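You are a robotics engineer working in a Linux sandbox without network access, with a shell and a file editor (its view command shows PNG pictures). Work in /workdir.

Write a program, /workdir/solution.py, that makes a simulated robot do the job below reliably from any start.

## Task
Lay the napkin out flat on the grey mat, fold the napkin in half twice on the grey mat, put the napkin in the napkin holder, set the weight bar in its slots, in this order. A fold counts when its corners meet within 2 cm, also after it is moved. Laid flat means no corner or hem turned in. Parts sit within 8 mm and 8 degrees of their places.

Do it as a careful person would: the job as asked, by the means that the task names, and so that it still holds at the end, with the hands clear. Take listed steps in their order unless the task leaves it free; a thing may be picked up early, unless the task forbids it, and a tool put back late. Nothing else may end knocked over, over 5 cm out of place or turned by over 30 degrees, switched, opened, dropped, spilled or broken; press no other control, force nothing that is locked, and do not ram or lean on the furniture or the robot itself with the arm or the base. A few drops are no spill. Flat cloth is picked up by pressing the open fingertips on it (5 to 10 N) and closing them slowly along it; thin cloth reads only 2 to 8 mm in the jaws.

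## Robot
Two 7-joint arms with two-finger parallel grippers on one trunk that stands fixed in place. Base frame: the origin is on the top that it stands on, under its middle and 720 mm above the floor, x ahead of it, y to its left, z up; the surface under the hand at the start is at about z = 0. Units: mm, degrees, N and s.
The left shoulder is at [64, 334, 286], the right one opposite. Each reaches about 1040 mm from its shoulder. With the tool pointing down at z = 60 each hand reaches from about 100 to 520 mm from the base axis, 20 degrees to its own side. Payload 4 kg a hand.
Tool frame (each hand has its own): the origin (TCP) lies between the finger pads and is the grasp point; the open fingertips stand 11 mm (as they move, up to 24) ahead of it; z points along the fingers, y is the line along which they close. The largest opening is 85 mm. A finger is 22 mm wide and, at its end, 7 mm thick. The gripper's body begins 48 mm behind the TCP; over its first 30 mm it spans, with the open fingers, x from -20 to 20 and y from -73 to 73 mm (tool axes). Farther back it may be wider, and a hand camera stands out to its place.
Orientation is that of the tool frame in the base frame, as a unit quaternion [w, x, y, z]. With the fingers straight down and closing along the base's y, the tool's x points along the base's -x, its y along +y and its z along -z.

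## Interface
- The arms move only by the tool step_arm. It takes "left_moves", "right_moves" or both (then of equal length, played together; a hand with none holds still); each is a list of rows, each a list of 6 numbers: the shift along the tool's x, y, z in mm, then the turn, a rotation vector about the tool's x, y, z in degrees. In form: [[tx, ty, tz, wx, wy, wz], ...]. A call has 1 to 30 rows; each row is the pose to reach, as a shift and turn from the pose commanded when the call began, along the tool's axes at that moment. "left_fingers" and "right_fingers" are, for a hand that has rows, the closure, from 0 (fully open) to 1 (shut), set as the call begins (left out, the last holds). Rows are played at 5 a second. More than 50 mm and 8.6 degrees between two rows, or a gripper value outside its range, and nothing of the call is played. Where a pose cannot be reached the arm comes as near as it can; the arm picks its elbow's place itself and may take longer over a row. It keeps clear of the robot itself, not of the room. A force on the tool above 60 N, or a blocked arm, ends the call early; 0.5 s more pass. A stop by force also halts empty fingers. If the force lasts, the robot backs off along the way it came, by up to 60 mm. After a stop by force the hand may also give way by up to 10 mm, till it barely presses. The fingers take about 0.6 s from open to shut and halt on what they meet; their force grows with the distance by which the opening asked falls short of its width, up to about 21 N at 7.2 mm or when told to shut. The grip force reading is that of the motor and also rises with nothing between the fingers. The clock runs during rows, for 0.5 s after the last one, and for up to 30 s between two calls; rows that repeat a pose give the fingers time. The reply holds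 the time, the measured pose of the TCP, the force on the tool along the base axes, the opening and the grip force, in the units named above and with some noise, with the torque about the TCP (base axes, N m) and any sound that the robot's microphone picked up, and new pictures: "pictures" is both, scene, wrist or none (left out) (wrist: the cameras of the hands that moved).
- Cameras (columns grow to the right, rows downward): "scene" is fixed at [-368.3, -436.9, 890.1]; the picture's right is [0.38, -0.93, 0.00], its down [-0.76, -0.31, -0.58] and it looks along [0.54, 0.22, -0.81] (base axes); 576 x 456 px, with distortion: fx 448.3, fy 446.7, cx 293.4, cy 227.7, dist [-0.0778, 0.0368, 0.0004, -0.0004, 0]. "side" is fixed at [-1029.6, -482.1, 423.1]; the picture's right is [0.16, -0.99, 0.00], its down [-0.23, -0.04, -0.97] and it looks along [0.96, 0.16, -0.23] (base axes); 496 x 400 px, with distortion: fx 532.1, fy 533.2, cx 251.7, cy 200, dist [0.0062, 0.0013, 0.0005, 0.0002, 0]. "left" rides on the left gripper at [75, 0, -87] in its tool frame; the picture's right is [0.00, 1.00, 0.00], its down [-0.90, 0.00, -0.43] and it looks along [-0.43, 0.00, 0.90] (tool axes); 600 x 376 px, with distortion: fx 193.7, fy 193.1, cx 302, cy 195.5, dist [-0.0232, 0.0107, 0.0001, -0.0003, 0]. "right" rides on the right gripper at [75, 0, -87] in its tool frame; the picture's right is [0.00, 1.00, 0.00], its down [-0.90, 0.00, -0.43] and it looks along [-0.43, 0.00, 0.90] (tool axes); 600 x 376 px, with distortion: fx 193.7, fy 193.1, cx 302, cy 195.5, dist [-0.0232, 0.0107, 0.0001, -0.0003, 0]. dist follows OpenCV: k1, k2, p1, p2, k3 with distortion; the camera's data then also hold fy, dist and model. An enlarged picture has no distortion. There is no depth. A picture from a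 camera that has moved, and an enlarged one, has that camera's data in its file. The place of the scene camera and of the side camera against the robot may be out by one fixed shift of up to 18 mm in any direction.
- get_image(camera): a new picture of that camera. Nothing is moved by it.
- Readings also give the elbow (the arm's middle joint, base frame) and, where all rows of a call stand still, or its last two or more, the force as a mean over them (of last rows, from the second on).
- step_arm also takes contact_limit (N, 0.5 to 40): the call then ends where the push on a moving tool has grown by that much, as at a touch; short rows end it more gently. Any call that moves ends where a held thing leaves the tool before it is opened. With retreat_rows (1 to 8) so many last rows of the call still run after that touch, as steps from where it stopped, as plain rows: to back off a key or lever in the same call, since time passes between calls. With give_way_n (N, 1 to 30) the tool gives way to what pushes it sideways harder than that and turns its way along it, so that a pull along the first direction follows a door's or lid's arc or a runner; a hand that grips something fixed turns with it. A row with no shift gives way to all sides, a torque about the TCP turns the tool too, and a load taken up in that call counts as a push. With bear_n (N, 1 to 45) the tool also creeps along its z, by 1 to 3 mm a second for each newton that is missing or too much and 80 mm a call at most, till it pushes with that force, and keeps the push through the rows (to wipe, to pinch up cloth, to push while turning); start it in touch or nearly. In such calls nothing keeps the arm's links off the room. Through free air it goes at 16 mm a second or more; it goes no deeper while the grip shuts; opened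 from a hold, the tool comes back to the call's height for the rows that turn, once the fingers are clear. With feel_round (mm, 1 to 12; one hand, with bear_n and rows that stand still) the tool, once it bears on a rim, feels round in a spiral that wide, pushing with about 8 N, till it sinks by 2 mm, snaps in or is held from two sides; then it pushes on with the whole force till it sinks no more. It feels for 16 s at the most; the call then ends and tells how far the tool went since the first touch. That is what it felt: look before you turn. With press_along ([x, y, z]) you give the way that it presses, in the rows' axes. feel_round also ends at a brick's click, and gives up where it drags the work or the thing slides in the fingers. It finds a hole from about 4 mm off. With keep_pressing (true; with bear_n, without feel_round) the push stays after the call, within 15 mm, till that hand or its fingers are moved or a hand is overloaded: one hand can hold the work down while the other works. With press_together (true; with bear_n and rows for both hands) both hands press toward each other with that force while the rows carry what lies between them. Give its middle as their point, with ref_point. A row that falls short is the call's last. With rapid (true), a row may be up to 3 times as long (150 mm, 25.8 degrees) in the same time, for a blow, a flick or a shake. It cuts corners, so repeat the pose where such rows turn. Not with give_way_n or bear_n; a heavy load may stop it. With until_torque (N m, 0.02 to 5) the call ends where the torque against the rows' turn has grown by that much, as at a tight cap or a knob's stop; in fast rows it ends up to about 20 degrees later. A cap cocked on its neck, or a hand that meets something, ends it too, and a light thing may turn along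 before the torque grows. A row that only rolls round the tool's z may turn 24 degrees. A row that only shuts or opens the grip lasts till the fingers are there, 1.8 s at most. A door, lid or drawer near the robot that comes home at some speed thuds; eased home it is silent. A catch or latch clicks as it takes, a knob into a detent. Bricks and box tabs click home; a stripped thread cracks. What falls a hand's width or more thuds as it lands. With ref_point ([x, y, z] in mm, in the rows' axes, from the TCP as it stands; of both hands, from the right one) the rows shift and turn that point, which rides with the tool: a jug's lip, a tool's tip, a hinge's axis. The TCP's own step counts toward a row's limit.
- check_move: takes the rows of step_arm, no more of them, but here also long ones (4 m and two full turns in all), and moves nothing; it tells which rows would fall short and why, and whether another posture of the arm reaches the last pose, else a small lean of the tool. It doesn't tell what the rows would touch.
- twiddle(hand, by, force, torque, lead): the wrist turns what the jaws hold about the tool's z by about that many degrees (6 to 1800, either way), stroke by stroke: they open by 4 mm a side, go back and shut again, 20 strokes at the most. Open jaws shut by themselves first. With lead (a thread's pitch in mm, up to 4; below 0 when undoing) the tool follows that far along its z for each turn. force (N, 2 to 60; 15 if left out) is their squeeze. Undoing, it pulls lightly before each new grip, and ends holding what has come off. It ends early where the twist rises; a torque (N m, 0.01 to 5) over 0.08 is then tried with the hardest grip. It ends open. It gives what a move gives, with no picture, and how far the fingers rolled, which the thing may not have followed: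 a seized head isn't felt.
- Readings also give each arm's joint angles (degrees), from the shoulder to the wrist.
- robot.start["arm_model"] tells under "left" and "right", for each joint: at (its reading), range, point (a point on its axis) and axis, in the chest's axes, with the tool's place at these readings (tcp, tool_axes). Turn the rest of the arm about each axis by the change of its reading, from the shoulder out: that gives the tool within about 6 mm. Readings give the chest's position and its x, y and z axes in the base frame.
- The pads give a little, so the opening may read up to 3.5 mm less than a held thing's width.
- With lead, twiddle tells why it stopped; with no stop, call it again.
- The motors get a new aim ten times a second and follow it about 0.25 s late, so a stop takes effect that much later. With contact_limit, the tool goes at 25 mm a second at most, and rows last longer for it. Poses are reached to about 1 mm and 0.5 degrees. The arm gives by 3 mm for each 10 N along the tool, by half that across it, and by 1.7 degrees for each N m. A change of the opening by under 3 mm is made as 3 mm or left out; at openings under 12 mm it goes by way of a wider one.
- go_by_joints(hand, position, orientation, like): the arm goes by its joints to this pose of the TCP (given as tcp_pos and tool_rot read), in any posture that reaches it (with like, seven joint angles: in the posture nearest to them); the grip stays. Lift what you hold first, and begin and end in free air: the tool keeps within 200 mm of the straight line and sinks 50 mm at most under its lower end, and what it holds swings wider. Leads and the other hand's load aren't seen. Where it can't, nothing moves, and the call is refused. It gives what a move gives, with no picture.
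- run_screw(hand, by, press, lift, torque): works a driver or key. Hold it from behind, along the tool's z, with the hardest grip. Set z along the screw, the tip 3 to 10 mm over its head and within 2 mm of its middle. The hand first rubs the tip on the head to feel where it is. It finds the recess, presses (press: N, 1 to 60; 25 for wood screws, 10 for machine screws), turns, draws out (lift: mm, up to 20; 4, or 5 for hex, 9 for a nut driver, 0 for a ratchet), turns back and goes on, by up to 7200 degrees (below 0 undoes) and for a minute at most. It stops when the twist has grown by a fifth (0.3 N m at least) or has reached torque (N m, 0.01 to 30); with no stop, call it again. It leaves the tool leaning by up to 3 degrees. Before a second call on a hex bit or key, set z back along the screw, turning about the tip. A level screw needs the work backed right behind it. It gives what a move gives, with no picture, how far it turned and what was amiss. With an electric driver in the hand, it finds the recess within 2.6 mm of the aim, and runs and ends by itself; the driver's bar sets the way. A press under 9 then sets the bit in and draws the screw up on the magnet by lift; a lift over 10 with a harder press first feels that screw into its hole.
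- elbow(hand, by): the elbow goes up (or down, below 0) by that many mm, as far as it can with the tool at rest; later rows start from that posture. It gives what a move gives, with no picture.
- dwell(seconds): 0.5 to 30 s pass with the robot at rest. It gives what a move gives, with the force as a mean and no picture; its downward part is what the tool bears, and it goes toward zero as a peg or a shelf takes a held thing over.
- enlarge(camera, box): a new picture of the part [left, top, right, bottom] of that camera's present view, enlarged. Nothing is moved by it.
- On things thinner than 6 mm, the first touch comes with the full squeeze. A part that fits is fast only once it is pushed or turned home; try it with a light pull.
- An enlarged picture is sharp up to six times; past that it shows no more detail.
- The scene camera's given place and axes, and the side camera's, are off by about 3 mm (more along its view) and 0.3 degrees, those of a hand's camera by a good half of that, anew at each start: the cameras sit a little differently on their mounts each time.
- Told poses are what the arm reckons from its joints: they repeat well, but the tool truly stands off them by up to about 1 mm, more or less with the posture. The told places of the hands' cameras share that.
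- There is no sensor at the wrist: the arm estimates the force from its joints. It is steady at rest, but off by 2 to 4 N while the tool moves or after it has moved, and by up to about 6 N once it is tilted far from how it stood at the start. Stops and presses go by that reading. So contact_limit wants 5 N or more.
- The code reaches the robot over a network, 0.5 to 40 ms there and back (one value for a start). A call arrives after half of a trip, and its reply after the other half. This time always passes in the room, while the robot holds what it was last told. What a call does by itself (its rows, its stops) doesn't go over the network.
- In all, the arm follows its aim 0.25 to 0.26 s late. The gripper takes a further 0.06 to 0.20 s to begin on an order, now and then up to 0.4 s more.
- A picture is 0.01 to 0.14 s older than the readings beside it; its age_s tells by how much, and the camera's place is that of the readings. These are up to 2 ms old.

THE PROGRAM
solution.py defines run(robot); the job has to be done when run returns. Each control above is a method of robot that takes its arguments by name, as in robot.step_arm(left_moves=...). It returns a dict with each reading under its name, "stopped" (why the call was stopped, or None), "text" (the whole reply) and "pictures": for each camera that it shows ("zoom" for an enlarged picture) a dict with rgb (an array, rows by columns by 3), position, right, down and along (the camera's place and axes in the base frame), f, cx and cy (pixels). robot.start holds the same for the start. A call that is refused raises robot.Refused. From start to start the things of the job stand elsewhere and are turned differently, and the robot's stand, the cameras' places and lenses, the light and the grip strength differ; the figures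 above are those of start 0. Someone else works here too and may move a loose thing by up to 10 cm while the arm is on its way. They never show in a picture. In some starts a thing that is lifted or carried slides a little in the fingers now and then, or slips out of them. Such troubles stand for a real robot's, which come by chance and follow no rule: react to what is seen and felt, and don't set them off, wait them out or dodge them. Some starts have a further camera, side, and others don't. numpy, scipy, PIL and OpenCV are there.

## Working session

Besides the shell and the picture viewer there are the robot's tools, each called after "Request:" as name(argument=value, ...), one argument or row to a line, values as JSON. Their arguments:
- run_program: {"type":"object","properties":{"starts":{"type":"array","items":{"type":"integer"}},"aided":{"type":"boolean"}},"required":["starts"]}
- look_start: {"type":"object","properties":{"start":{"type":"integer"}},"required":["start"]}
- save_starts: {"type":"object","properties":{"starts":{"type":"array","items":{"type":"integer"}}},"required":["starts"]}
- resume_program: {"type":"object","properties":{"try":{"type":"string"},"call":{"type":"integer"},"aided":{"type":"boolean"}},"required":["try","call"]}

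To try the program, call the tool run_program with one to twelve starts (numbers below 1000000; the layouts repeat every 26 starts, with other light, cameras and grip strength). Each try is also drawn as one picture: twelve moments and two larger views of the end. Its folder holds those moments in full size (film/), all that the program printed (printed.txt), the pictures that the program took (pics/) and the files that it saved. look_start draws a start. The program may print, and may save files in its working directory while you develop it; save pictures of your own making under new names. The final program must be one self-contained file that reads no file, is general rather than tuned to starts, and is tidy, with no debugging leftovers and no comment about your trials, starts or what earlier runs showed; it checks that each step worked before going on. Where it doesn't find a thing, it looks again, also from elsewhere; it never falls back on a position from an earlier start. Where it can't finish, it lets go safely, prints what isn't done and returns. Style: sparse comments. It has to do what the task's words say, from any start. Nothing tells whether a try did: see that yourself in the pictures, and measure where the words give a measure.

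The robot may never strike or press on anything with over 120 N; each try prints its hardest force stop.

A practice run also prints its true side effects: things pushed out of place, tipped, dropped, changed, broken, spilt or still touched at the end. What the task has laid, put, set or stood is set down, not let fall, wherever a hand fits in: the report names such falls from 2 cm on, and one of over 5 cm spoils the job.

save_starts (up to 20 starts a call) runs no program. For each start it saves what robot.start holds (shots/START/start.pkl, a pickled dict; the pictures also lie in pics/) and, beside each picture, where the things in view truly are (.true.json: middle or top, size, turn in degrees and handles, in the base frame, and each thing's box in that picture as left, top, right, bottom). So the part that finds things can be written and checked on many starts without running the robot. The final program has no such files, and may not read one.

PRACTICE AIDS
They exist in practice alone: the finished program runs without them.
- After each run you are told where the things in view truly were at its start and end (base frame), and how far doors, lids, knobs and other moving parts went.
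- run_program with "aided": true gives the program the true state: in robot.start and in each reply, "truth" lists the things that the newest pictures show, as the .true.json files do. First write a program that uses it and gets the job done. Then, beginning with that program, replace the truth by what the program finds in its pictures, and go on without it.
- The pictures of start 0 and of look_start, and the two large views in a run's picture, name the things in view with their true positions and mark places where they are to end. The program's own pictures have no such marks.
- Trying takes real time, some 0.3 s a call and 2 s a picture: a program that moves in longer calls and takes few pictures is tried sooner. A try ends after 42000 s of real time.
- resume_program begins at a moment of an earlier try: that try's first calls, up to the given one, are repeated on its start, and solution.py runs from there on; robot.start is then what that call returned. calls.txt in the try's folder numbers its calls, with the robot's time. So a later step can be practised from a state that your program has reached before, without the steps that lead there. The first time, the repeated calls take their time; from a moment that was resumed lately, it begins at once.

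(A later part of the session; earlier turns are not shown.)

```bash
cd /workdir && cat mk.sh && wc -l src/*.py && cat src/d_job.py
```

```text
cd /workdir
if [ -n "$1" ]; then cat src/*.py w/dev.py > solution.py; [ -f "$1" ] && cat "$1" >> solution.py; else
python3 - <<'PY'
import glob,re
s=''.join(open(f).read() for f in sorted(glob.glob('src/*.py')))
s=re.sub(r" *self\.note\(.*\)\n","",s).replace("    def note(self, tag):\n        pass\n\n","")
open('solution.py','w').write(s)
PY
fi
python3 -m py_compile solution.py && wc -l solution.py
  204 src/a_core.py
  325 src/b_see.py
  110 src/c_hands.py
  660 src/d_job.py
 1299 total
def trailing(way, start, back):
    """Poses along a way for a hand that draws the napkin: it turns as the napkin does and leans ahead of it."""
    axle, last = start + AXLE * back, start
    for p in way:
        for q in np.linspace(last, p[:2], 20):
            back = unit(axle - q)
            axle = q + AXLE * back
        last = p[:2]
        lean = Rotation.from_rotvec(25 * at(-left_of(back), 0), degrees=True).as_matrix()
        yield p, lean @ reachable('right', last - 140 * back, heading(back) + 90)


class Job:
    def __init__(self, robot):
        self.robot = robot
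        self.hands = Hands(robot)
        self.cloth = self.plan = self.mat = self.holder = self.bar = None
        self.stripes = {}
        self.folds = self.rounds = self.strip_tries = self.lack = self.seatings = 0
        self.parked = self.stowed = self.tidied = self.done = False
        self.from_far = self.drawn = self.creased = False

    # Looking

    def look(self, place, R=slanted(), **options):
        self.hands.move({'right': [camera_pose(place, R)]}, pictures='wrist', **options)
        return self.hands.picture('right')

    def clear_hands(self):
        """Raises both hands and takes the right one aside, into a posture from which it turns either way."""
        hands = self.hands
        with suppress(Failed):
            hands.shift({hand: (0, 0, max(130 - hands.tip(hand)[2], 0)) for hand in HANDS}, opening=OPENING)
        if hands.tip('left')[2] < 120:
            hands.shift({'left': (0, 100, 130 - hands.tip('left')[2])})
        if np.linalg.norm(hands.tip('left') - hands.tip('right')) < 260:
            hands.shift({'right': (50, -200, max(190 - hands.tip('right')[2], 60))})
        hands.swing('right', ((420, -520, 250), tool(90)), [-28, 20, 0, 90, 0, 70, -70])

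    def survey(self):
        """Looks down on the napkin."""
        hands = self.hands
        self.clear_hands()
        hands.swing('left', camera_pose((380, -60, 520), tool(90, 270, 12)), [40, 15, 0, 70, 0, 90, 50])
        picture = self.robot.enlarge(camera='left', box=[110, 0, 490, 238])['pictures']['zoom']
        if self.mat is None:
            self.mat = locate(picture, MAT, 0, (60, -330), (320, -30), range(-6, 7, 2))[1]
        self.plan = Plan(picture, (-40, -440), (720, 240), 2.0)
        self.cloth = Cloth(self.plan, largest(self.plan.cloth()))
        return self.cloth

    def find_holder(self):
        low, high = (-20, -760), (330, -420)
        for place in ((170, -570, 400), (120, -640, 450), (240, -520, 450)):
            score, centre, yaw = locate(self.look(place, opening=0), HOLDER, RIM, low, high, range(-20, 21, 2))
            if score > 0.3:
                picture = self.look(at(centre, 300))
                _, centre, yaw = locate(picture, HOLDER, RIM, centre - 12, centre + 12, [yaw])
                self.holder = between_posts(picture, centre, yaw), yaw
                return
        raise Failed('the napkin holder was not found')

    # Laying flat

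    def draw_out(self):
        """Drags the far side away from the robot, which brings the near hem within reach and straightens it."""
        cloth, ends = self.cloth, {}
        for hand, side in zip(HANDS, (1, -1)):
            end = cloth.outline[np.argmax(cloth.outline @ (0.6 * cloth.far + 0.8 * side * left_of(cloth.far)))]
            ends[hand] = cloth.inside(end, 20)
        half = min(np.linalg.norm(ends['left'] - ends['right']) + 40, SIDE - 50) / 2
        goals = {hand: ((620, -30 + side * half), tool(0)) for hand, side in zip(HANDS, (1, -1))}
        if ends['left'][1] - ends['right'][1] < 175:
            del ends['left'], goals['left']
        self.hands.drag({hand: (p, reachable(hand, p, 0, free=True)) for hand, p in ends.items()}, goals)

    def take_corners(self, edge, guesses):
        """At each corner one finger pins the cloth while the other pushes the hem up. Gives the hem's length."""
        hands, corners = self.hands, dict(guesses)

        def aim(lacking, attempt):
            bite, inset, tilt = BITE + 1 + attempt, INSET + 1.5 * attempt, 2 + 0.4 * attempt
            goals, ahead = {}, 3 - bite / 2
            hands.hover(edge.goals({hand: corners[hand] for hand in lacking}, ahead), bite + 6)
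            for hand in lacking:
                corners[hand], *hems = hands.corner(hand, corners[hand], edge.out + edge.sides[hand])
                across = min(hems, key=lambda hem: abs(hem @ edge.out))
                turn = np.clip(heading((-across @ edge.sides[hand], across @ edge.out)), -15, 15)
                turn *= np.sign(left_of(edge.out) @ edge.sides[hand])
                out = direction(heading(edge.out) + turn)
                place = corners[hand] + ahead * out + inset * direction(heading(-edge.sides[hand]) + turn)
                goals[hand] = place + [TRIM[hand], 0], tool(edge.yaws[hand] + turn, heading(-out), tilt)
            return goals, bite + 6
        hands.gather(HANDS, aim)
        span = np.linalg.norm(hands.tip('left') - hands.tip('right'))
        hands.carry({hand: [(hands.tip(hand) + at(-10 * edge.out, 40), tool(edge.yaws[hand]))] for hand in HANDS}, pace=20)
        if min(map(hands.width, HANDS)) < FIRM:
            raise Failed('a corner slips in the fingers')
        return span + 2 * INSET

    def outer_corner(self, hand, edge, guess, level=1.5):
        """The corner of all layers together."""
        plan, outward = self.hands.plan(hand, guess, level), unit(edge.out + edge.sides[hand])
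        points = plan.xy[plan.cloth() & (np.linalg.norm(plan.xy - guess, axis=-1) < 60)]
        if len(points) < 200:
            raise Unclear('a corner of the napkin is not where it was expected')
        return points[points @ outward > (points @ outward).max() - 1.5].mean(0) + 2 * outward

    def pinch_fold(self, hand, guess, inward, yaw, level):
        """Takes a fold from above, one finger outside it."""
        hands, bite, opening = self.hands, 22, 31
        plan = hands.plan(hand, guess, level)
        grip = plan.edge(plan.cloth(), guess + 15 * inward, -inward) + (bite - opening / 2) * inward
        hands.move({hand: [(at(grip, 35), tool(yaw))]}, opening=opening)
        hands.pinch({hand: (grip, tool(yaw, heading(inward), 3))}, opening)
        hands.check_grip([hand])
        return grip

    def take_short_hem(self, edge):
        """Gets both ends of the strip's right hem between the pads. The hands raise it for one another."""
        hands, onward, far = self.hands, -edge.out, edge.sides['right']
        _, crease, corner, _ = self.cloth.square
        yaw = heading(onward)
        R = tool(yaw + 90, yaw, 47)

        def ramp(p, z, opening):
            return at(p, z + 6) + opening / 2 * R[:, 1] * np.sign(R[2, 1]), R
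        ready = ramp(crease + 75 * far - 70 * onward, 30, 64)
        hands.move({'left': [((330, -100, 120), tool(90))], 'right': [((420, -400, 150), tool(135))]}, opening=70)
        hands.move({'left': [(at(crease + 70 * onward + 6 * far, HOVER), tool(yaw))], 'right': [ready]},
                   pictures='wrist', opening=64)
        grip = self.pinch_fold('left', crease + 50 * onward, far, yaw, 5.0)
        middle = grip + 57 * far + ((crease - grip) @ onward + DEPTH) * onward
        for attempt in range(3):
            start, lifted = middle - (32 + 2 * attempt) * far, at(grip + 3 * far, 55 + 6 * attempt)
            hands.carry({'left': [(at(grip, 30), tool(yaw)), (lifted, tool(yaw, yaw + 180, 18))]}, pace=15)
            hands.move({'right': [ramp(start - 52 * onward, 3, 64)]}, pace=25)
            hands.move({'right': [ramp(start - 7 * onward, 3, 64)]}, pace=15)
            hands.move({'right': [ramp(middle, 2, 44)], 'left': [(at(grip, 28), tool(yaw, yaw + 180, 10))]},
                       opening={'left': 0, 'right': 44}, pace=15)
            hands.move({'right': [ramp(middle, 3, 24)], 'left': [(at(grip - 4 * far, 12), tool(yaw))]},
                       opening={'left': 0, 'right': 24})
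            hands.move({'right': [ramp(middle, 3, 0)]}, opening=0)
            if hands.width('right') > DOUBLE or attempt == 2:
                break
            hands.move({'right': [ramp(middle, 3, 14), ramp(middle - 60 * onward, 3, 14), ready]}, opening=14, pace=12)
            hands.stay(['right'], 1, opening=64)
        hands.stay(['left'], 1, opening=40)
        hands.check_grip(['right'])

        post = middle - 49 * far + 32 * onward
        upright = tool(yaw - 90, yaw - 90, 8)
        hands.move({'left': [(at(grip, 70), tool(yaw)), (at(post + 40 * onward - 18 * far, 125), upright)]}, opening=64)
        hands.carry({'right': [(at(middle + 35 * onward, 60), tool(yaw + 90, yaw + 108, 22))]}, pace=20)
        hands.elbow('right', -30)
        hands.move({'left': [(at(post + 14 * onward - 28 * far, 92), upright), (at(post, 73), upright)]}, pace=25)
        self.note('around')
        hands.stay(['left'], 1, opening=0)
        hands.check_grip(['left'])
        self.note('taken')
        hands.carry({'left': [(at(post - 30 * onward - 10 * far, 18), tool(yaw - 90, yaw, 12))],
                     'right': [ramp(middle, 6, 0)]}, pace=15)
        hands.move({'right': [ramp(middle, 3, 14)]}, opening=14, pictures='wrist')
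        end = edge.place('right', self.outer_corner('right', edge, corner, 3.0), -DEPTH, GRIP - 5)
        hands.move({'right': [ramp(end, 2, 14)]}, pace=12)
        hands.move({'right': [ramp(end, 3, 0)]}, opening=0)
        self.note('held')
        hands.check_grip(HANDS)
        if hands.width('right') < min(hands.width('left') - 0.25, DOUBLE):
            raise Failed('the right hand holds only one layer')

    def note(self, tag):
        pass

    def pinch_side(self, far):
        """Takes the uppermost layer at both ends of a side, whatever its shape. Gives the hands' yaws."""
        hands, yaws = self.hands, {'left': 270, 'right': 90}
        ends = self.cloth.ends(far)

        def aim(lacking, attempt):
            places = {hand: self.cloth.inside(ends[hand], 26 + 5 * attempt) for hand in lacking}
            goals = {hand: (p, reachable(hand, p, yaws[hand])) for hand, p in places.items()}
            hands.hover(goals, 40 + 5 * attempt)
            return goals, 40 + 5 * attempt
        hands.move({'left': [((450, 120, 200), tool(180))]})
        hands.gather(HANDS, aim)
        return yaws

    def shake_out(self):
        """Hangs the napkin by one side and lays it down again. What hung lowest are true corners, to be taken next."""
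        hands, cloth, far = self.hands, self.cloth, self.from_far
        yaws, span = dict.fromkeys(HANDS, 90), SIDE + 2 - 2 * INSET
        self.from_far, self.creased = not far, self.creased or far
        if not far and cloth.lengths[0] > 250 and abs(cloth.far[1]) < 0.4:
            out = -unit(left_of(cloth.square[1] - cloth.square[0]))
            edge = Edge(out, -left_of(out), dict.fromkeys(HANDS, heading(-out) + 90))
            with suppress(Unclear):
                self.take_corners(edge, dict(zip(HANDS, cloth.square[:2])))
        if not any(map(hands.holds, HANDS)):
            yaws = self.pinch_side(far)
        turn, origin = (0, np.array([0, -45])) if far else (ASKEW, np.array([17, -94]))
        edge = Edge(direction(turn), direction(turn + 90), {hand: yaw + turn for hand, yaw in yaws.items()})

        def route(span, *stations):
            hem = {hand: origin + side * (span / 2 + INSET) for hand, side in edge.sides.items()}
            return edge.route(hem, *stations)
        start = (hands.tip('left')[0] + hands.tip('right')[0]) / 2
        held = np.clip(np.linalg.norm(hands.tip('left') - hands.tip('right')), 120, span)
        hands.carry(route(held, (max(start - 60, 330), 190, 0), (270, 400, 15)) if far else
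                    route(held, (min(start + 80, 560), 170, 0), (570, 400, -15)), pace=35)
        span = hands.stretch(span)
        hands.carry(route(span, (285, 330, 12), (350, 305, 0), (475, 160, -10), (590, 55, -18), (645, 39, -18)) if far else
                    route(span, (555, 330, -12), (490, 305, 0), (365, 160, 15), (240, 50, 27), (182, 39, 27)), pace=30)
        hands.stay(HANDS, 1, opening=50)
        hands.shift({hand: (-30 if far else 30, 0, 60) for hand in HANDS})

    def lay_flat(self):
        """Hanging undoes what is turned over; drawing to and fro unrolls what is turned under."""
        cloth = self.cloth
        self.rounds += self.from_far
        if self.from_far and cloth.measures(SIDE, SIDE, 70, 0.8) and abs(cloth.far[1]) < 0.3 and self.rounds % 3:
            self.from_far = False
            self.slide_home()
        elif min(p[0] for p in cloth.ends(self.from_far).values()) < (290 if self.from_far else 230) and not self.drawn:
            self.drawn = True
            self.draw_out()
        else:
            self.drawn = False
            self.shake_out()

    def slide_home(self):
        """Draws the open napkin onto the mat, as near to the robot's feet as it fits."""
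        cloth = self.cloth
        far = direction(ASKEW - 1)
        near_right = (FOOT + 3) * far + (BASES['right'] @ left_of(far) + FOOT + 1) * left_of(far)
        targets = {'left': near_right + SIDE * left_of(far), 'right': near_right}
        tools = {'left': tool(0, 180, 25), 'right': tool(0, 222, 34)}
        starts, ends = {}, {}
        for hand, corner, side in (('left', 0, -1), ('right', 1, 1)):
            starts[hand] = cloth.square[corner] + 40 * cloth.far + 32 * side * left_of(cloth.far), tools[hand]
            ends[hand] = targets[hand] + 40 * far + 32 * side * left_of(far), tools[hand]
        self.hands.drag(starts, ends, pace=15)

    # Folding

    def skew(self):
        """Stretches one diagonal, so that the first fold falls with its upper layer a little to the left."""
        hands, corners = self.hands, self.cloth.square
        excess = np.linalg.norm(corners[0] - corners[2]) - np.linalg.norm(corners[1] - corners[3])
        way = unit(corners[3] - corners[1])
        post, start = corners[1] + 22 * way, corners[3] - 22 * way
        pin = post, reachable('right', post, 0, free=True)
        hands.drag({'left': (start, tool(45)), 'right': pin},
                   {'left': (start + np.clip(20 + 0.64 * excess, 0, 30) * way, tool(45)), 'right': pin}, pace=4)

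    def first_fold(self):
        """Hangs the napkin by its far corners, lays the near half down turned over and the far half on top of it."""
        hands, cloth = self.hands, self.cloth
        self.from_far = True
< truncated lines 276-391 >
...0
        back = -unit(R[:2, 1])
        plan = self.hands.plan('right', tip[:2] + distance * back, 6.0, 150)
        offsets = plan.xy[largest(plan.cloth())] - tip[:2]
        band = offsets[np.abs(offsets @ back - distance) < 15] @ left_of(back)
        if len(band) < 100 or abs(np.ptp(band) - SIDE / 2) > 35:
            return 0.0
        return heading((distance, np.percentile(band, (2, 98)).mean()))

    def put_away(self):
        """Takes the napkin by the middle of its last fold and trails it round to the holder and over its rim."""
        hands, cloth, bite, opening = self.hands, self.cloth, 39, 51
        self.find_holder()
        centre, yaw = self.holder
        inward = left_of(cloth.far)
        hands.move({'right': [((380, -400, 200), tool(90))]})
        hands.hover({'right': (cloth.centre - 80 * inward, tool(heading(inward) + 90))}, opening, 110)
        plan = Plan(hands.picture('right'), cloth.centre - 170, cloth.centre + 170, 10.0, 1.0)
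        grip = plan.edge(largest(plan.cloth()), cloth.centre, -inward, 10) + (bite - opening / 2) * inward
        hands.pinch({'right': (grip, tool(heading(inward) + 90, heading(inward), 10))}, opening)
        hands.check_grip(['right'])

        def stations(course, *places):
            # Held by a ridge that wedges the fingers, the napkin comes to lie more to the right.
            goal = centre - 78 * direction(yaw) + (7 if hands.width('right') > WEDGED else 1) * direction(yaw + 90)
            return [at(goal + x * direction(course) + y * direction(course + 90), z) for x, y, z in places]
        way = [at(grip - 8 * inward, 22), at(grip - 45 * inward, 32)]
        way += stations(yaw, (355, 300, 32), (375, 200, 32), (375, -70, 32))
        hands.carry({'right': list(trailing(way, grip, inward))}, pace=30, pictures='wrist')
        swing = [(375 - AXLE * direction(angle)[0], -AXLE * direction(angle)[1], 32) for angle in (90, 67, 45, 22, 0)]
        course = yaw - np.clip(self.drift(), -7, 7)
        rest = stations(course, *swing, (215, 0, 80), (135, 0, 85), (95, 0, 45), (0, 0, 27))
        hands.carry({'right': list(trailing(way + rest, grip, inward))[len(way):]}, pace=30)
        hands.stay(['right'], 1, opening=38)
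        self.stowed, self.lack = True, 30
        hands.rise(['right'], 110)
        hands.shift({'right': (60, -100, 40)})

    def napkin_in_holder(self):
        centre, yaw = self.holder
        self.plan = Plan(self.look(at(centre + [115, -20], 300), opening=0), centre - 170, centre + 170, 8.0, 1.0)
        offsets = (self.plan.xy - centre) @ np.array([direction(yaw), direction(yaw + 90)]).T
        return Cloth(self.plan, self.plan.pile() & (np.abs(offsets) < 113).all(-1))

    def tidy(self):
        """Evens the napkin's corners again where carrying has drawn the top layer back."""
        cloth = self.napkin_in_holder()
        corner, far, inward = cloth.square[2], cloth.far, left_of(cloth.far)
        force, gap = 4.5, np.inf
        for attempt in range(6):
            # The stripes repeat; the length from the hems to the fold tells roughly how much the top layer lacks.
            length = (corner - self.plan.edge(cloth.mask, corner + 50 * inward, -far)) @ far
            guess = corner - np.clip((2 * length - SIDE + self.lack) / 2, 10, 45) * far + 3 * inward
            upper = self.upper_corner(self.plan, guess, inward, -far, 'right')
            short, narrow = (0, 0) if upper is None else np.maximum(((corner - upper) @ far, (upper - corner) @ inward), 0)
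            before, gap, self.lack = gap, np.hypot(short, narrow), max(short - 14, 10)
            if gap < 13 or attempt == 5:
                break
            force += gap > before - 2
            start = upper - 75 * far + 48 * inward
            end = start + min(short + 2, 32) * (far - 0.25 * inward) - min(narrow, 14) * inward
            R = reachable('right', start, heading(far) + 90)
            self.hands.drag({'right': (start, R)}, {'right': (end, R)}, 5, force, 8.0)
            cloth = self.napkin_in_holder()
        if gap > 24 or not cloth.measures(SIDE / 2, SIDE / 2, 45, 0.75):
            self.fetch()
            raise Failed('the napkin has come undone in the holder')
        self.tidied = True

    def fetch(self):
        """Draws the napkin out of the holder again."""
        hands, grip = self.hands, self.holder[0] + [55, 0]
        goal = {'right': (grip, reachable('right', grip, 90))}
        hands.hover(goal, 51)
        hands.pinch(goal, 51, 8.0)
        hands.carry({'right': [(at(grip, 120), goal['right'][1]), (at(grip + [280, 0], 140), tool(90))]}, pace=25)
        self.stowed, self.folds = False, 0

    # The weight bar

    def find_bar(self):
        """Its middle, its heading and the height of its foot: on the table, or else on the holder."""
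        for shape, place in product((BAR, FALLEN_BAR), ((430, -470, 400), (480, -330, 420), (330, -560, 450))):
            picture = self.look(place, slanted(90), opening=0)
            score, centre, along = locate(picture, shape, shape.height, (170, -770), (715, -250), range(0, shape.period, 3))
            if self.stowed and (score < 0.55 or np.abs(centre - self.holder[0]).max() < 110):
                found = self.bar_on_holder(centre if score > 0.55 else self.holder[0])
                if found is not None:
                    return *found, RIM
            elif score > 0.55:
                return centre, along, 0.0
        raise Unclear('the weight bar was not found')

    def bar_on_holder(self, near):
        """The place of its knob and the bar's heading, or None."""
        centre, yaw = self.holder
        picture = self.look(at(near + [45, 0], 300), opening=0)
        low, high = np.maximum(near - 85, centre - 112), np.minimum(near + 85, centre + 112)
        score, knob, _ = locate(picture, KNOB, RIM + 32, low, high, [0])
        if score < 0.25:
            return None
        return knob, locate(picture, BAR, RIM + 10, knob - 20, knob + 20, yaw + np.arange(45, 136, 3))[2]

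    def sight_bar(self, centre, yaw, reach, shape=BAR):
        """How well and where the hand's newest picture shows the bar near a place, and the heading across it."""
        headings = [yaw + turn + side for turn in range(76, 105, 2) for side in range(0, shape.period, 180)]
        score, centre, along = locate(self.hands.picture('right'), shape, shape.height, centre - reach, centre + reach, headings)
        return score, centre, along - 90

    def right_bar(self, centre, across, yaw):
        """Stands a bar that lies on its side on its feet again."""
        hands = self.hands
        knob, yaw = centre - 19 * direction(across), wrap(across, yaw - 90)
        R = slanted(yaw) if direction(across) @ direction(yaw) < 0 else reachable('right', knob, yaw)
        rolled = Rotation.from_rotvec(55 * at(direction(across + 90), 0), degrees=True).as_matrix() @ R
        place = ROOM + 130 * rolled[:2, 2]

        def route(*stations):
            return {'right': [(at(p, z) + 5 * R[:, 2], R) for p, z, R in stations]}
        hands.move(route((knob, 55, R)), opening=50)
        hands.move(route((knob, 13, R)), pace=8, contact_limit=7.0)
        hands.stay(['right'], 1, opening=0)
        self.check_bar()
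        hands.carry(route((knob, 32, R), (place, 32, rolled), (place, 28, rolled)), pace=20)
        hands.stay(['right'], 1, opening=50)

    def take_bar(self, centre, along, level):
        """Grips the knob, closing along the bar. Gives the bar's place, the hand's yaw and the height of the bar's foot."""
        hands = self.hands
        yaw = wrap(along - 90, 68 if centre[0] > 500 else -25 if centre[0] > 400 else -90)
        if not hands.reaches('right', [on_knob(centre, yaw, height) for height in (65, 0)]):
            yaw = wrap(yaw + 180, -90, 360)
        if level == 0:
            hands.move({'right': [on_knob(centre + 20 * direction(yaw), yaw, 65)]}, opening=50, pictures='wrist')
            fallen, *lying = self.sight_bar(centre, yaw, 30, FALLEN_BAR)
            upright, centre, yaw = self.sight_bar(centre, yaw, 40)
            if fallen > max(upright, 0.4) + 0.3:
                self.right_bar(*lying, yaw)
                raise Failed('the weight bar had fallen over')
            if upright < 0.4:
                raise Unclear('the weight bar is not where it was expected')
        hands.move({'right': [on_knob(centre, yaw, 2 * level + 30)]}, opening=50)
        if not hands.move({'right': [on_knob(centre, yaw, 0)]}, pace=8, contact_limit=7.0):
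            hands.shift({'right': (0, 0, 4)})
        hands.stay(['right'], 1, opening=0, pictures='wrist')
        self.check_bar()
        return centre, yaw, level

    def check_bar(self):
        if not 17 < self.hands.width('right') < 28:
            raise Failed('the weight bar is not in the fingers')

    def carry_bar(self, *stations, pace=28):
        self.hands.carry({'right': [on_knob(*station) for station in stations]}, pace=pace)
        self.check_bar()

    def lower_bar(self, place, yaw, height):
        """Goes down till the bar meets something; gives the height reached."""
        self.hands.move({'right': [on_knob(place, yaw, height)]}, pace=5, contact_limit=7.0)
        return self.hands.tip('right')[2] - on_knob(place, yaw, 0)[0][2]

    def release_bar(self, place, yaw):
        self.check_bar()
        self.hands.stay(['right'], 1, opening=50)
        self.hands.move({'right': [on_knob(place, yaw, 110)]})

    def shift_bar(self, centre, yaw, level, place, aim):
        """Carries the gripped bar low over the table and lays it down; it is turned where there is room."""
        height, turning = POSTS + 16 if level else 18, np.array([ROOM[0], place[1]])
        turn = [(turning, (yaw + aim) / 2, 18), (turning, aim, 18)] if abs(yaw - aim) > 45 else []
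        over = [(centre + [170, 0], yaw, height)] if level else []
        self.carry_bar((centre, yaw, height), *over, *turn, (place, aim, 18))
        self.lower_bar(place, aim, -4)
        self.release_bar(place, aim)

    def park_bar(self):
        """Moves the bar to where neither the leaning hand nor the trailing napkin meets it."""
        centre, along, level = self.find_bar()
        if centre[0] - BAR.size * abs(direction(along)[0]) < PARK[0] - 50:
            self.shift_bar(*self.take_bar(centre, along, level), PARK, 180)
        self.parked = True

    def set_bar(self):
        """The bar is laid before the holder and gripped afresh there, for it may turn in the fingers on a long way."""
        self.clear_hands()
        self.find_holder()
        slots, aim = self.holder
        across, stage = direction(aim), slots + 200 * direction(aim) - 25 * direction(aim + 90)
        centre, yaw, level = self.take_bar(*self.find_bar())
        if level or np.linalg.norm(centre - stage) > 40 or abs(yaw - aim) > 20:
            self.shift_bar(centre, yaw, level, stage, aim)
            self.tidied = level == 0
            return
        score, seen, seen_yaw = self.sight_bar(centre, yaw, 8)
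        if score > 0.4:
            slots, aim = slots + ((centre - seen) @ across - 0.7) * across, aim + yaw - seen_yaw
        self.carry_bar((centre, yaw, 18), (slots + 160 * across, aim, RIM + 18),
                       (slots + 70 * across, aim, POSTS + 16), (slots, aim, POSTS + 16))
        for ahead, aside in ((0, 0), (3, 0), (-3, 0), (0, 3), (0, -3)):
            place = slots + ahead * across + aside * left_of(across)
            self.carry_bar((place, aim, POSTS + 12))
            if self.lower_bar(place, aim, RIM - 6) < RIM + 5:
                self.release_bar(place, aim)
                return self.check_seat()
            self.hands.rise(['right'], on_knob(place, aim, POSTS + 12)[0][2])
        self.shift_bar(slots, aim, RIM, stage, aim)

    def check_seat(self):
        """The knob has to stand over the middle; a bar that does not show well is seated again, twice at most."""
        centre, yaw = self.holder
        found = self.bar_on_holder(centre)
        shown = locate(self.hands.picture('right'), BAR, RIM + 10, centre - 4, centre + 4, yaw + np.arange(88, 93))[0] > 0.38
        self.seatings += 1
        if found is None or np.linalg.norm(found[0] - centre) > 8 or not (shown or self.seatings > 2):
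            raise Failed('the weight bar is not in its slots')
        self.done = True

    # The order of things

    def spread(self, hand):
        """Lays out at length what hangs from one hand."""
        hands = self.hands
        other, side = ('right', 1) if hand == 'left' else ('left', -1)
        hands.stay([other], 1, opening=40)
        hands.move({other: [((450, -90 - 300 * side, 300), hands.pose(other)[1])]})
        tip, R = hands.pose(hand)
        way = (340, -60 + 60 * side, max(tip[2], 140)), (470, -40 + 90 * side, 130), (620, -30 + 140 * side, 45)
        hands.move({hand: [(p, tool(heading(-R[:, 0]))) for p in way]}, pace=30)
        self.from_far = True

    def let_go(self):
        """Sets down what is still held and takes the hands up."""
        hands = self.hands
        holding = [hand for hand in HANDS if hands.holds(hand)]
        if len(holding) == 1 and self.folds == 0 and hands.tip(holding[0])[2] > 90 and hands.width(holding[0]) < 10:
            self.spread(holding[0])
        if holding:
            hands.rise(holding, 30, contact_limit=8.0)
            hands.stay(holding, 1, opening=50)
        self.clear_hands()

    def next_step(self):
        if self.stowed:
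            return self.set_bar() if self.tidied else self.tidy()
        cloth = self.survey()
        if not self.parked:
            self.park_bar()
        elif self.folds == 2 and cloth.packet():
            self.put_away()
        elif self.folds == 1 and cloth.strip() and self.strip_tries < 7:
            self.strip_tries += 1
            if cloth.square[1][0] < BASES['right'][0] + SHOULDER:
                self.draw_strip()
            else:
                self.second_fold()
        elif not cloth.flat():
            self.folds = 0
            self.lay_flat()
        elif cloth.centre[0] > 280:
            self.skew()
            self.survey()
            self.slide_home()
        else:
            self.first_fold()

    def undone(self):
        steps = (('lay the napkin flat and fold it', self.folds > 0), ('fold it again', self.folds > 1),
                 ('put it in the holder', self.tidied), ('set the weight bar in its slots', self.done))
        return [step for step, done in steps if not done]


def run(robot):
    job, troubles = Job(robot), Counter()
    for _ in range(70):
        try:
            job.next_step()
        except (Failed, robot.Refused) as trouble:
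            troubles[str(trouble)] += 1
            with suppress(Failed, robot.Refused):
                job.let_go()
        if job.done:
            return
        if max(troubles.values(), default=0) > 12:
            break
    print('Not done:', '; '.join(job.undone()))
    print('Troubles:', '; '.join(troubles))
```

```bash
cd /workdir && cat src/c_hands.py src/a_core.py
```

```text
class Hands(Arms):
    """What the fingers can do with cloth. Goals map a hand to (place on the table, rotation matrix)."""

    def hover(self, goals, opening=None, height=HOVER, **options):
        self.move({hand: [(at(p, height), R)] for hand, (p, R) in goals.items()}, opening=opening, pictures='wrist', **options)

    def rise(self, hands, height=HOVER, **options):
        self.move({hand: [(at(self.tip(hand), height), self.pose(hand)[1])] for hand in hands}, **options)

    def press(self, goals, opening, force=8.0, level=0.0):
        """Sets the fingertips down; gives the height at which each hand found the cloth."""
        lowest = {hand: touch_height(R, each(opening, hand)) for hand, (_, R) in goals.items()}
        self.move({hand: [(at(p, level + z + lowest[hand]), R) for z in (25, 1.5)] for hand, (p, R) in goals.items()}, pace=25)
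        for _ in range(5):
            self.stay(goals, 2, bear_n=force)
            if all(-self.force(hand) @ self.pose(hand)[1][:, 2] > force - 2.5 for hand in goals):
                break
        return {hand: self.tip(hand)[2] - lowest[hand] for hand in goals}

    def glide(self, goals, opening, floors, **options):
        self.move({hand: [(at(p, floors[hand] + touch_height(R, each(opening, hand))), R)] for hand, (p, R) in goals.items()},
                  opening=opening, **options)

    def drag(self, starts, ends, pace=20, force=8.0, level=0.0):
        """Presses shut fingers on the cloth and slides it."""
        self.hover(starts, 0)
        self.glide(ends, 0, self.press(starts, 0, force, level), pace=pace)
        self.shift({hand: -70 * self.pose(hand)[1][:, 2] for hand in ends})

    def pinch(self, goals, opening, level=0.0):
        """Pushes up a ridge of cloth in each hand."""
        self.press(goals, opening, level=level)
        self.stay(goals, 1, bear_n=8.0, opening=0)
        self.settle(goals)

    def settle(self, hands):
        """A ridge that wedges the fingers settles when they let go and shut again."""
        for opening in (24, 32, 40):
            wedged = [hand for hand in hands if self.width(hand) > WEDGED]
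            if wedged:
                self.stay(wedged, 1, opening=opening)
                self.stay(wedged, 1, opening=0)

    def gather(self, hands, aim):
        """Pinches till each hand has a firm grip. For the hands that lack one, aim gives goals and an opening."""
        for attempt in range(4):
            goals, opening = aim(hands, attempt)
            self.pinch(goals, opening)
            hands = [hand for hand in hands if self.width(hand) < FIRM]
            if not hands:
                return
            self.stay(hands, 1, opening=opening)
            self.rise(hands, 30)
        raise Failed('the fingers got no grip on the napkin')

    def holds(self, hand):
        return self.shut[hand] and self.width(hand) > 0.6

    def check_grip(self, hands):
        if not all(self.holds(hand) for hand in hands):
            raise Failed('the fingers are empty')

    def carry(self, routes, **options):
        if not self.move(routes, **options):
            self.stay(routes)
            self.check_grip(routes)
            self.move({hand: route[-1:] for hand, route in routes.items()}, **options)
        self.check_grip(routes)

    def stretch(self, span):
        """Takes the hands apart, to a span or till the cloth between them is taut. Gives the span reached."""
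        def apart(by, **options):
            return self.shift({'left': (0, by / 2, 0), 'right': (0, -by / 2, 0)}, **options)
        slack = span - (self.tip('left') - self.tip('right'))[1]
        if slack > 3 and not apart(slack, pace=2.5, contact_limit=8.0):
            apart(-9)
            span = (self.tip('left') - self.tip('right'))[1]
        self.check_grip(HANDS)
        return span

    def plan(self, hand, middle, level=1.5, reach=110):
        """The surroundings of a point in the hand's newest picture."""
        return Plan(self.picture(hand), middle - reach, middle + reach, level, 0.75, fingers=True)

    def corner(self, hand, guess, outward, level=1.5):
        plan = self.plan(hand, guess, level)
        found = plan.corner(plan.cloth(), guess, unit(outward))
        if found is None:
            raise Unclear('a corner of the napkin is not where it was expected')
        return found


class Edge:
    """The side of the napkin that the hands work on: its outward direction, and each hand's end and yaw."""

    def __init__(self, out, left, yaws):
        self.out, self.sides, self.yaws = out, {'left': left, 'right': -left}, yaws

    def place(self, hand, corner, ahead, inset=INSET):
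        return corner + ahead * self.out - inset * self.sides[hand]

    def goals(self, corners, ahead, inset=INSET):
        return {hand: (self.place(hand, p, ahead, each(inset, hand)), tool(self.yaws[hand])) for hand, p in corners.items()}

    def route(self, corners, *stations):
        """Poses beside the corners; a station is (how far ahead, height, lean of the tips against that way)."""
        return {hand: [(at(self.place(hand, p, each(ahead, hand)), z), tool(self.yaws[hand], heading(-self.out), lean))
                       for ahead, z, lean in stations] for hand, p in corners.items()}


"""Lay a napkin flat, fold it twice, put it in its holder and set the weight bar on it."""
from collections import Counter
from contextlib import suppress
from itertools import combinations, product

import cv2
import numpy as np
from scipy.spatial.transform import Rotation

HANDS = ('left', 'right')
TIP = 24.0                                 # shut fingertips ahead of the TCP
WRIST = 333.0                              # wrist behind the shut fingertips
CAMERA = np.array([75.0, 0.0, -87.0])      # hand camera in the tool frame
OPENING = 85.0
BASES = {'left': np.array([60.0, 330.0]), 'right': np.array([60.0, -330.0])}
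FOOT = 46.0                                # radius of the arms' feet and of the trunk's foot
SHOULDER = 156.0                           # the left hand gets no nearer to the right arm's axis
HOVER = 75.0

SIDE = 375.0                               # of the napkin
ASKEW = -5.0                               # turned so, most of the open napkin fits on the mat beside the feet
MIDLINE = -111.0                           # of the first fold, where both hands reach their corners
BITE, INSET = 31.0, 7.5                    # cloth gathered at a corner; fingers' middle from the side hem
TRIM = {'left': -1.5, 'right': 0.0}        # along x, from a corner as a hand's camera shows it to the grip
FIRM = 1.3                                 # least opening read with a ridge of cloth in the fingers
DOUBLE = 1.85                              # least opening read with two flat layers
WEDGED = 5.5                               # least opening read with a ridge that stands crosswise
DEPTH = 31.0                               # of a grip on the faces of the cloth
GRIP = 16.0                                # from the corner, for the second fold
HELD = 33.0                                # cloth between the pads once they have shut
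STAGGER = 11.0                             # of the first fold's layers; the second fold takes it up
AXLE = 130.0                               # behind the hand; the trailing napkin turns about it
RIM, POSTS = 20.0, 42.0                    # heights of the holder
PARK = np.array([600.0, -570.0])           # for the bar, clear of the folding and the carrying
ROOM = np.array([470.0, -570.0])           # where the bar can be turned


class Failed(Exception):
    """A step did not work."""


class Unclear(Failed):
    """A picture does not show what was looked for."""


def unit(v):
    v = np.asarray(v, float)
    return v / max(np.linalg.norm(v), 1e-9)


def heading(v):
    return float(np.degrees(np.arctan2(v[1], v[0])))


def direction(degrees):
    return np.array([np.cos(np.radians(degrees)), np.sin(np.radians(degrees))])


def left_of(v):
    return np.array([-v[1], v[0]])


def wrap(degrees, low, period=180.0):
    return (degrees - low) % period + low


def at(p, z):
    return np.array([p[0], p[1], z], float)


def each(value, hand):
    return value[hand] if isinstance(value, dict) else value


def tool(yaw, toward=180.0, lean=0.0):
    """Fingers down, closing along the heading yaw + 90, their tips swung to the heading `toward`."""
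    axis = at(-left_of(direction(toward)), 0)
    turn = Rotation.from_rotvec(axis * lean, degrees=True) * Rotation.from_euler('z', yaw, degrees=True)
    return turn.as_matrix() @ np.diag([-1.0, 1.0, -1.0])


def slanted(yaw=0.0):
    """The tool leaning so that its camera looks straight down."""
    return tool(yaw, yaw + 180, 25)


def on_knob(p, yaw, height):
    """The pose in which the hand holds the weight bar with its foot at that height."""
    R = slanted(yaw)
    return at(p, height + 24) + 9 * R[:, 2], R


def reachable(hand, p, yaw, free=False):
    """The most upright tool that reaches p; unless free, it leans only about its closing axis."""
    out = np.asarray(p[:2]) - BASES[hand]
    back = unit(out) if free else direction(yaw) * np.sign(direction(yaw) @ out)
    leans = [lean for lean in range(41) if np.linalg.norm(out + back * WRIST * np.sin(np.radians(lean))) > 268]
    return tool(yaw, heading(-back), min(leans, default=40))


def touch_height(R, opening):
    """Height of the shut fingertips' place at which the fingers meet the table."""
    drawn_back = np.interp(opening, [0, 40, 50, 65, 85], [0, 0, 1.5, 5, 12])
    return 11 * abs(R[2, 0]) + (7 + opening / 2) * abs(R[2, 1]) + drawn_back * R[2, 2]


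class Arms:
    """Moves the hands; a pose is (place of the shut fingertips, rotation matrix)."""

    def __init__(self, robot):
        self.robot = robot
        self.now = robot.start
        self.shut = dict.fromkeys(HANDS, False)

    def pose(self, hand):
        w, x, y, z = self.now[hand + '_tool_rot']
        R = Rotation.from_quat([x, y, z, w]).as_matrix()
        return np.array(self.now[hand + '_tcp_pos'], float) + TIP * R[:, 2], R

    def tip(self, hand):
        return self.pose(hand)[0]

    def width(self, hand):
        return self.now[hand + '_grip_width']

    def force(self, hand):
        return np.array(self.now[hand + '_wrist_force'], float)

    def picture(self, hand):
        return self.now['pictures'][hand]

    def step(self, rows, opening=None, **options):
        for hand, moves in rows.items():
            options[hand + '_moves'] = moves
            if opening is not None:
                options[hand + '_fingers'] = float(1 - each(opening, hand) / OPENING)
                self.shut[hand] = each(opening, hand) == 0
        self.now = self.robot.step_arm(**options)
        stopped = self.now['stopped']
        if stopped and 'held thing' not in stopped and 'contact_limit' not in options:
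            raise Failed('an arm was stopped: ' + stopped)
        return not stopped

    def stay(self, hands, rows=1, **options):
        return self.step({hand: [[0.0] * 6] * rows for hand in hands}, **options)

    def move(self, routes, pace=44.0, **options):
        """Takes each hand through its list of poses, in step with the other. False if it was stopped."""
        paths = {hand: [self.pose(hand)] for hand in routes}
        for leg in range(max(map(len, routes.values()))):
            legs, count = {}, 1
            for hand, route in routes.items():
                p0, R0 = paths[hand][-1]
                p1, R1 = route[min(leg, len(route) - 1)]
                turn = Rotation.from_matrix(R0.T @ R1).as_rotvec()
                legs[hand] = p0, p1 - p0, R0, turn
                count = max(count, np.linalg.norm(p1 - p0) / pace, np.degrees(np.linalg.norm(turn)) / 7.8)
            count = int(np.ceil(count))
            for hand, (p0, shift, R0, turn) in legs.items():
                paths[hand] += [(p0 + shift * k / count, R0 @ Rotation.from_rotvec(turn * k / count).as_matrix())
                                for k in range(1, count + 1)]
        total = len(next(iter(paths.values())))
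        for first in range(1, total, 30):
            rows = {hand: self.rows(hand, path[first:first + 30]) for hand, path in paths.items()}
            if not self.step(rows, **options):
                return False
            if any(np.linalg.norm(self.tip(hand) - path[:first + 30][-1][0]) > 18 for hand, path in paths.items()):
                raise Failed('an arm could not reach its place')
        return True

    def rows(self, hand, path):
        p0, R0 = self.pose(hand)
        return [[*map(float, R0.T @ (p - TIP * R[:, 2] - p0 + TIP * R0[:, 2])),
                 *map(float, Rotation.from_matrix(R0.T @ R).as_rotvec(degrees=True))] for p, R in path]

    def reaches(self, hand, path):
        return 'short' not in self.robot.check_move(**{hand + '_moves': self.rows(hand, path)})['text']

    def swing(self, hand, pose, like):
        """Goes to a pose by the joints, in the posture nearest to the given angles."""
        p, R = pose
        x, y, z, w = map(float, Rotation.from_matrix(R).as_quat())
        position = list(map(float, p - TIP * R[:, 2]))
        self.now = self.robot.go_by_joints(hand=hand, position=position, orientation=[w, x, y, z], like=like)
        if self.now['stopped']:
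            raise Failed('an arm was stopped: ' + self.now['stopped'])

    def elbow(self, hand, by):
        with suppress(self.robot.Refused):
            self.now = self.robot.elbow(hand=hand, by=by)

    def raise_elbows(self):
        for hand in HANDS:
            if abs(self.now[hand + '_joint angles'][2]) > 55:
                self.elbow(hand, 300)

    def shift(self, shifts, **options):
        return self.move({hand: [(self.tip(hand) + d, self.pose(hand)[1])] for hand, d in shifts.items()}, **options)


def camera_pose(place, R):
    return np.asarray(place, float) - R @ CAMERA + TIP * R[:, 2], R
```

```bash
cd /workdir && sed -n 258,385p src/d_job.py; cat w/f2.py; cat w/sm.py
```

```text
        hands, cloth = self.hands, self.cloth
        self.from_far = True
        for hand, corner, inward in (('left', 3, -left_of(cloth.far)), ('right', 2, left_of(cloth.far))):
            hem = self.plan.edge(self.plan.cloth(), cloth.square[corner] + 30 * (inward - cloth.far), -inward)
            self.stripes[hand] = self.plan.first_stripe(hem, inward)
        span = self.take_corners(Edge(cloth.far, left_of(cloth.far), dict.fromkeys(HANDS, heading(cloth.far) + 90)),
                                 {'left': cloth.square[3], 'right': cloth.square[2]})
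        half = np.clip(span + 3, SIDE, SIDE + 5) / 2
        edge = Edge(direction(0), direction(90), dict.fromkeys(HANDS, 90))
        hem = np.array([self.mat[0] + MAT.half[0] - 20, MIDLINE])
        corners = {hand: hem + side * half for hand, side in edge.sides.items()}
        hands.carry(edge.route(corners, (-8, 170, 0)), pace=35)
        self.lay_lower_half(edge, corners)
        unfolding = {'left': -39, 'right': -25} if self.creased else {'left': -43, 'right': -27}
        for station, options in (((-78, 62, 0), {'pictures': 'wrist'}), ((unfolding, 39, 0), {})):
            corners = self.lower_corners(edge, corners)
            middle = (corners['left'][1] + corners['right'][1]) / 2 + STAGGER
            aims = {hand: np.array([p[0], middle]) + half * edge.sides[hand] for hand, p in corners.items()}
            hands.carry(edge.route(aims, station), pace=22, **options)
        # Where the layer falls depends on which corner is freed first.
        for hand in HANDS:
            hands.stay([hand], 1, opening=50)
        self.pat_down(edge, aims)
        hands.hover(edge.goals(corners, -15, {'left': -5, 'right': 65}), OPENING, 110)
        self.check_first_fold(edge, corners)
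        self.folds, self.strip_tries = 1, 0

    def lay_lower_half(self, edge, corners):
        """The hanging hem skims the mat so as not to roll under; where it has, a corner lags, and it is laid again."""
        for _ in range(3):
            self.hands.carry(edge.route(corners, (-8, 300, 0), (75, 372, 0)), pace=35)
            self.hands.carry(edge.route(corners, (50, 337, 0), (-20, 330, 0)), pace=24)
            self.hands.carry(edge.route(corners, (-58, 312, 0), (-148, 232, 12), (-238, 140, 24)), pace=28)
            self.hands.carry(edge.route(corners, (-178, 150, 12), (-118, 110, 0)), pace=28, pictures='wrist')
            ahead = [(p - corners[hand]) @ edge.out for hand, p in self.lower_corners(edge, corners).items()]
            if np.ptp(ahead) < 8 and min(ahead) > -4:
                break

    def lower_corners(self, edge, guesses):
        corners = dict(guesses)
        for hand in HANDS:
            with suppress(Failed):
                corners[hand] = self.hands.corner(hand, guesses[hand], edge.out + edge.sides[hand], 5.0)[0]
        return corners

    def pat_down(self, edge, corners):
        """Flattens the corners that were pinched. The left one is first brushed back, or its tip may roll under."""
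        hands, pats = self.hands, edge.goals(corners, -22, 10)
        hands.move({hand: [(at(p, 50), R)] for hand, (p, R) in pats.items()})
        hands.stay(HANDS, 1, opening=0)
        hands.move(edge.route({'left': corners['left']}, (12, 30, 0), (12, 9, 0), (-22, 9, 0), (-22, 30, 0)), pace=12)
        hands.press(pats, 0, 6.0, 2.0)
        hands.rise(HANDS)

    def upper_corner(self, plan, corner, along, across, side):
        """Where the top layer's corner is, by the stripes; None where they do not tell."""
        return self.stripes.get(side) and plan.top_corner(corner, along, across, self.stripes[side])

    def check_first_fold(self, edge, corners):
        for hand, corner in corners.items():
            upper = self.upper_corner(self.hands.plan(hand, corner, 3.0), corner, -edge.out, -edge.sides[hand], hand)
            if upper is not None:
                ahead, aside = upper - corner
                if np.hypot(ahead, aside) > 21 or aside < -8 or (hand == 'right' and ahead < 2):
                    raise Failed('the corners of the first fold do not meet')

    def draw_strip(self):
        """Slides the strip away from the right shoulder, to where both hands have room at its end."""
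        cloth, starts, ends = self.cloth, {}, {}
        for hand, side in zip(HANDS, (1, -1)):
            aside = side * (cloth.sides[2] / 2 - 45)
            starts[hand] = cloth.square[2:].mean(0) - 45 * cloth.far + aside * left_of(cloth.far), tool(90)
            ends[hand] = (self.mat[0] + MAT.half[0] - 45, MIDLINE + aside), tool(90)
        self.hands.drag(starts, ends, pace=8)

    def second_fold(self):
        """Turns the right half of the strip over onto the left half, keeping it taut so that the fold forms in the middle."""
        hands = self.hands
        near_left, near_right, far_right, far_left = self.cloth.square
        onward = unit(far_left + near_left - far_right - near_right)
        yaw = heading(onward)
        yaws = {'left': yaw - 90, 'right': yaw + 90}
        self.take_short_hem(Edge(-onward, left_of(onward), yaws))
        edge, reach = Edge(onward, left_of(onward), yaws), SIDE / 2 - HELD
        apart = -(hands.tip('left') - hands.tip('right'))[:2] @ edge.sides['right']

        def route(hinge, *stations):
            """A station is the angle through which the half has turned, and how far the left and the right hand lean."""
            hinges = {'left': hinge + apart * edge.sides['left'], 'right': hinge}
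            return {hand: [(at(hinges[hand] - reach * direction(angle)[0] * onward, reach * direction(angle)[1]),
                            tool(yaws[hand], yaw + 180, leans[i])) for angle, *leans in stations]
                    for i, hand in enumerate(HANDS)}
        hinge = hands.tip('right')[:2] + reach * onward
        hands.carry(route(hinge, (15, -12, -40), (35, -10, -25), (60, 0, -10), (85, 0, 0)), pace=28)
        hands.raise_elbows()
        hands.carry(route(hinge, (100, 5, 5)), pace=28, pictures='wrist')
        self.note('over')
        corner = self.outer_corner('right', edge, far_left - 12 * onward)
        hinge = edge.place('right', corner, -SIDE / 2 - 8, GRIP + 5)
        landing = route(hinge, (130, 10, 20), (150, 10, 25), (165, 10, 30), (176, 10, 30))
        landing['left'][-1] = route(hinge, (171, 10, 30))['left'][0]
        hands.carry(landing, pace=22)
        self.note('placed')
        hands.shift({'left': (0, 0, 0), 'right': (0, 0, 7)}, opening=24)
        tip, R = hands.pose('left')
        sweep = {'left': [(at(tip[:2] + ahead * onward, z), R) for ahead, z in ((45, 24), (50, 80))],
                 'right': [(at(edge.place('right', corner, ahead, GRIP + 5), z), tool(yaw + 90, yaw + 180, lean))
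                           for ahead, z, lean in ((4, 17, 20), (9, 80, 0))]}
        hands.move(sweep, pace=15)
        hands.move({'right': [((470, -200, 170), tool(135))]})
        self.folds = 2
        self.note('released')

    # Putting away

    def drift(self):
        """The angle by which the trailing napkin lies off the hand's line."""
        (tip, R), distance = self.hands.pose('right'), 140
        back = -unit(R[:2, 1])
        plan = self.hands.plan('right', tip[:2] + distance * back, 6.0, 150)
        offsets = plan.xy[largest(plan.cloth())] - tip[:2]
        band = offsets[np.abs(offsets @ back - distance) < 15] @ left_of(back)
        if len(band) < 100 or abs(np.ptp(band) - SIDE / 2) > 35:
            return 0.0
        return heading((distance, np.percentile(band, (2, 98)).mean()))

    def put_away(self):
        """Takes the napkin by the middle of its last fold and trails it round to the holder and over its rim."""
import sys,re,glob,json,numpy as np
f=lambda v:' '.join(','.join('%3d'%x for x in np.round(p)) for p in v)
def P(l):
    m=re.search(r' r(\[.*?\]) F(\[.*?\]) w(\S+)',l); c=re.search(r'\| (\[\[.*?\]\])',l)
    return np.array(json.loads(m[1])),np.array(json.loads(re.search(r' l(\[.*?\])',l)[1])),np.array(json.loads(c[1])),float(m[3])
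rows=[]
for run in sys.argv[1:]:
  for d in sorted(glob.glob('runs/%s_start*'%run),key=lambda s:int(s.split('start')[1])):
    try: L=open(d+'/log.txt').read().split('\n')
    except Exception: continue
    L=[l for l in L if re.match(r'\w+:\d+ ',l) and not l.startswith('note')]
    k=[i for i,l in enumerate(L) if l.startswith('second_fold:1 ') and ' w2' in l and float(re.search(r' w(\S+)',l)[1])>20]
    if not k: continue
    i=k[-1]
    held,up,over,land,opened,swept=[P(L[j]) for j in (i-4,i-3,i-2,i-1,i,i+1)]
    c0=over[2][0]; y=lambda s:(s[2][:,1]-c0[1])
    rows.append(((swept[2][2]-swept[2][0])[1],'%-7s'%d[5:].replace('_start','.')+' w%.1f held%s len%d | c3 %d | tip %d %d y%s z%d | open y%s z%d| end y%s'%(up[3],f([up[2][1:3,2]-up[0][2]]),held[2][0,1]-held[0][1],y(over)[3],land[0][1]-c0[1],land[1][1]-c0[1],f([y(land)]),land[2][1,2],f([y(opened)[:3]]),opened[2][1,2],f([y(swept)]))))
for r in sorted(rows): print(r[1])
import sys,re,glob,json,numpy as np
f=lambda v:str(np.round(v).astype(int).tolist()).replace(' ','')
for d in sorted(glob.glob('runs/%s_start*'%sys.argv[1]),key=lambda s:int(s.split('start')[1])):
    try: L=open(d+'/log.txt').read().split('\n')
    except Exception: print(d,'no log'); continue
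    out=[];tray=False; H=np.array([100,-530 if int(d.split('start')[1])%26==5 else -580])
    for l in L:
        if 'TRAY' in l: tray=True
        m=re.search(r'TRUE folds (\d).*?top ([\d.]+) mid (\[.*?\]).*spread ([\d.]+) (\[.*)',l)
        if m:
            c=np.array(json.loads(m[5]),float)
            if m[1]=='1': out.append('F1 R%s L%s'%(f((c[2]-c[1])[:2]),f((c[3]-c[0])[:2])))
            if m[1]=='2': out.append('T%.0f@%s'%(float(m[4]),f(json.loads(m[3])[:2]-H)) if tray else 'F2 s%.0f'%float(m[4]))
            if m[1]=='0': out.append(re.search(r'open ([\d.]+)',l)[1].lstrip('0'))
            tray=False
        if 'LETGO' in l: out.append('!'+l[9:50])
        if '  X ' in l and 'X hold' not in l and 'BAR False' not in l: out.append(l[4:])
    print(d.split('start')[1]+':',' '.join(out))
```

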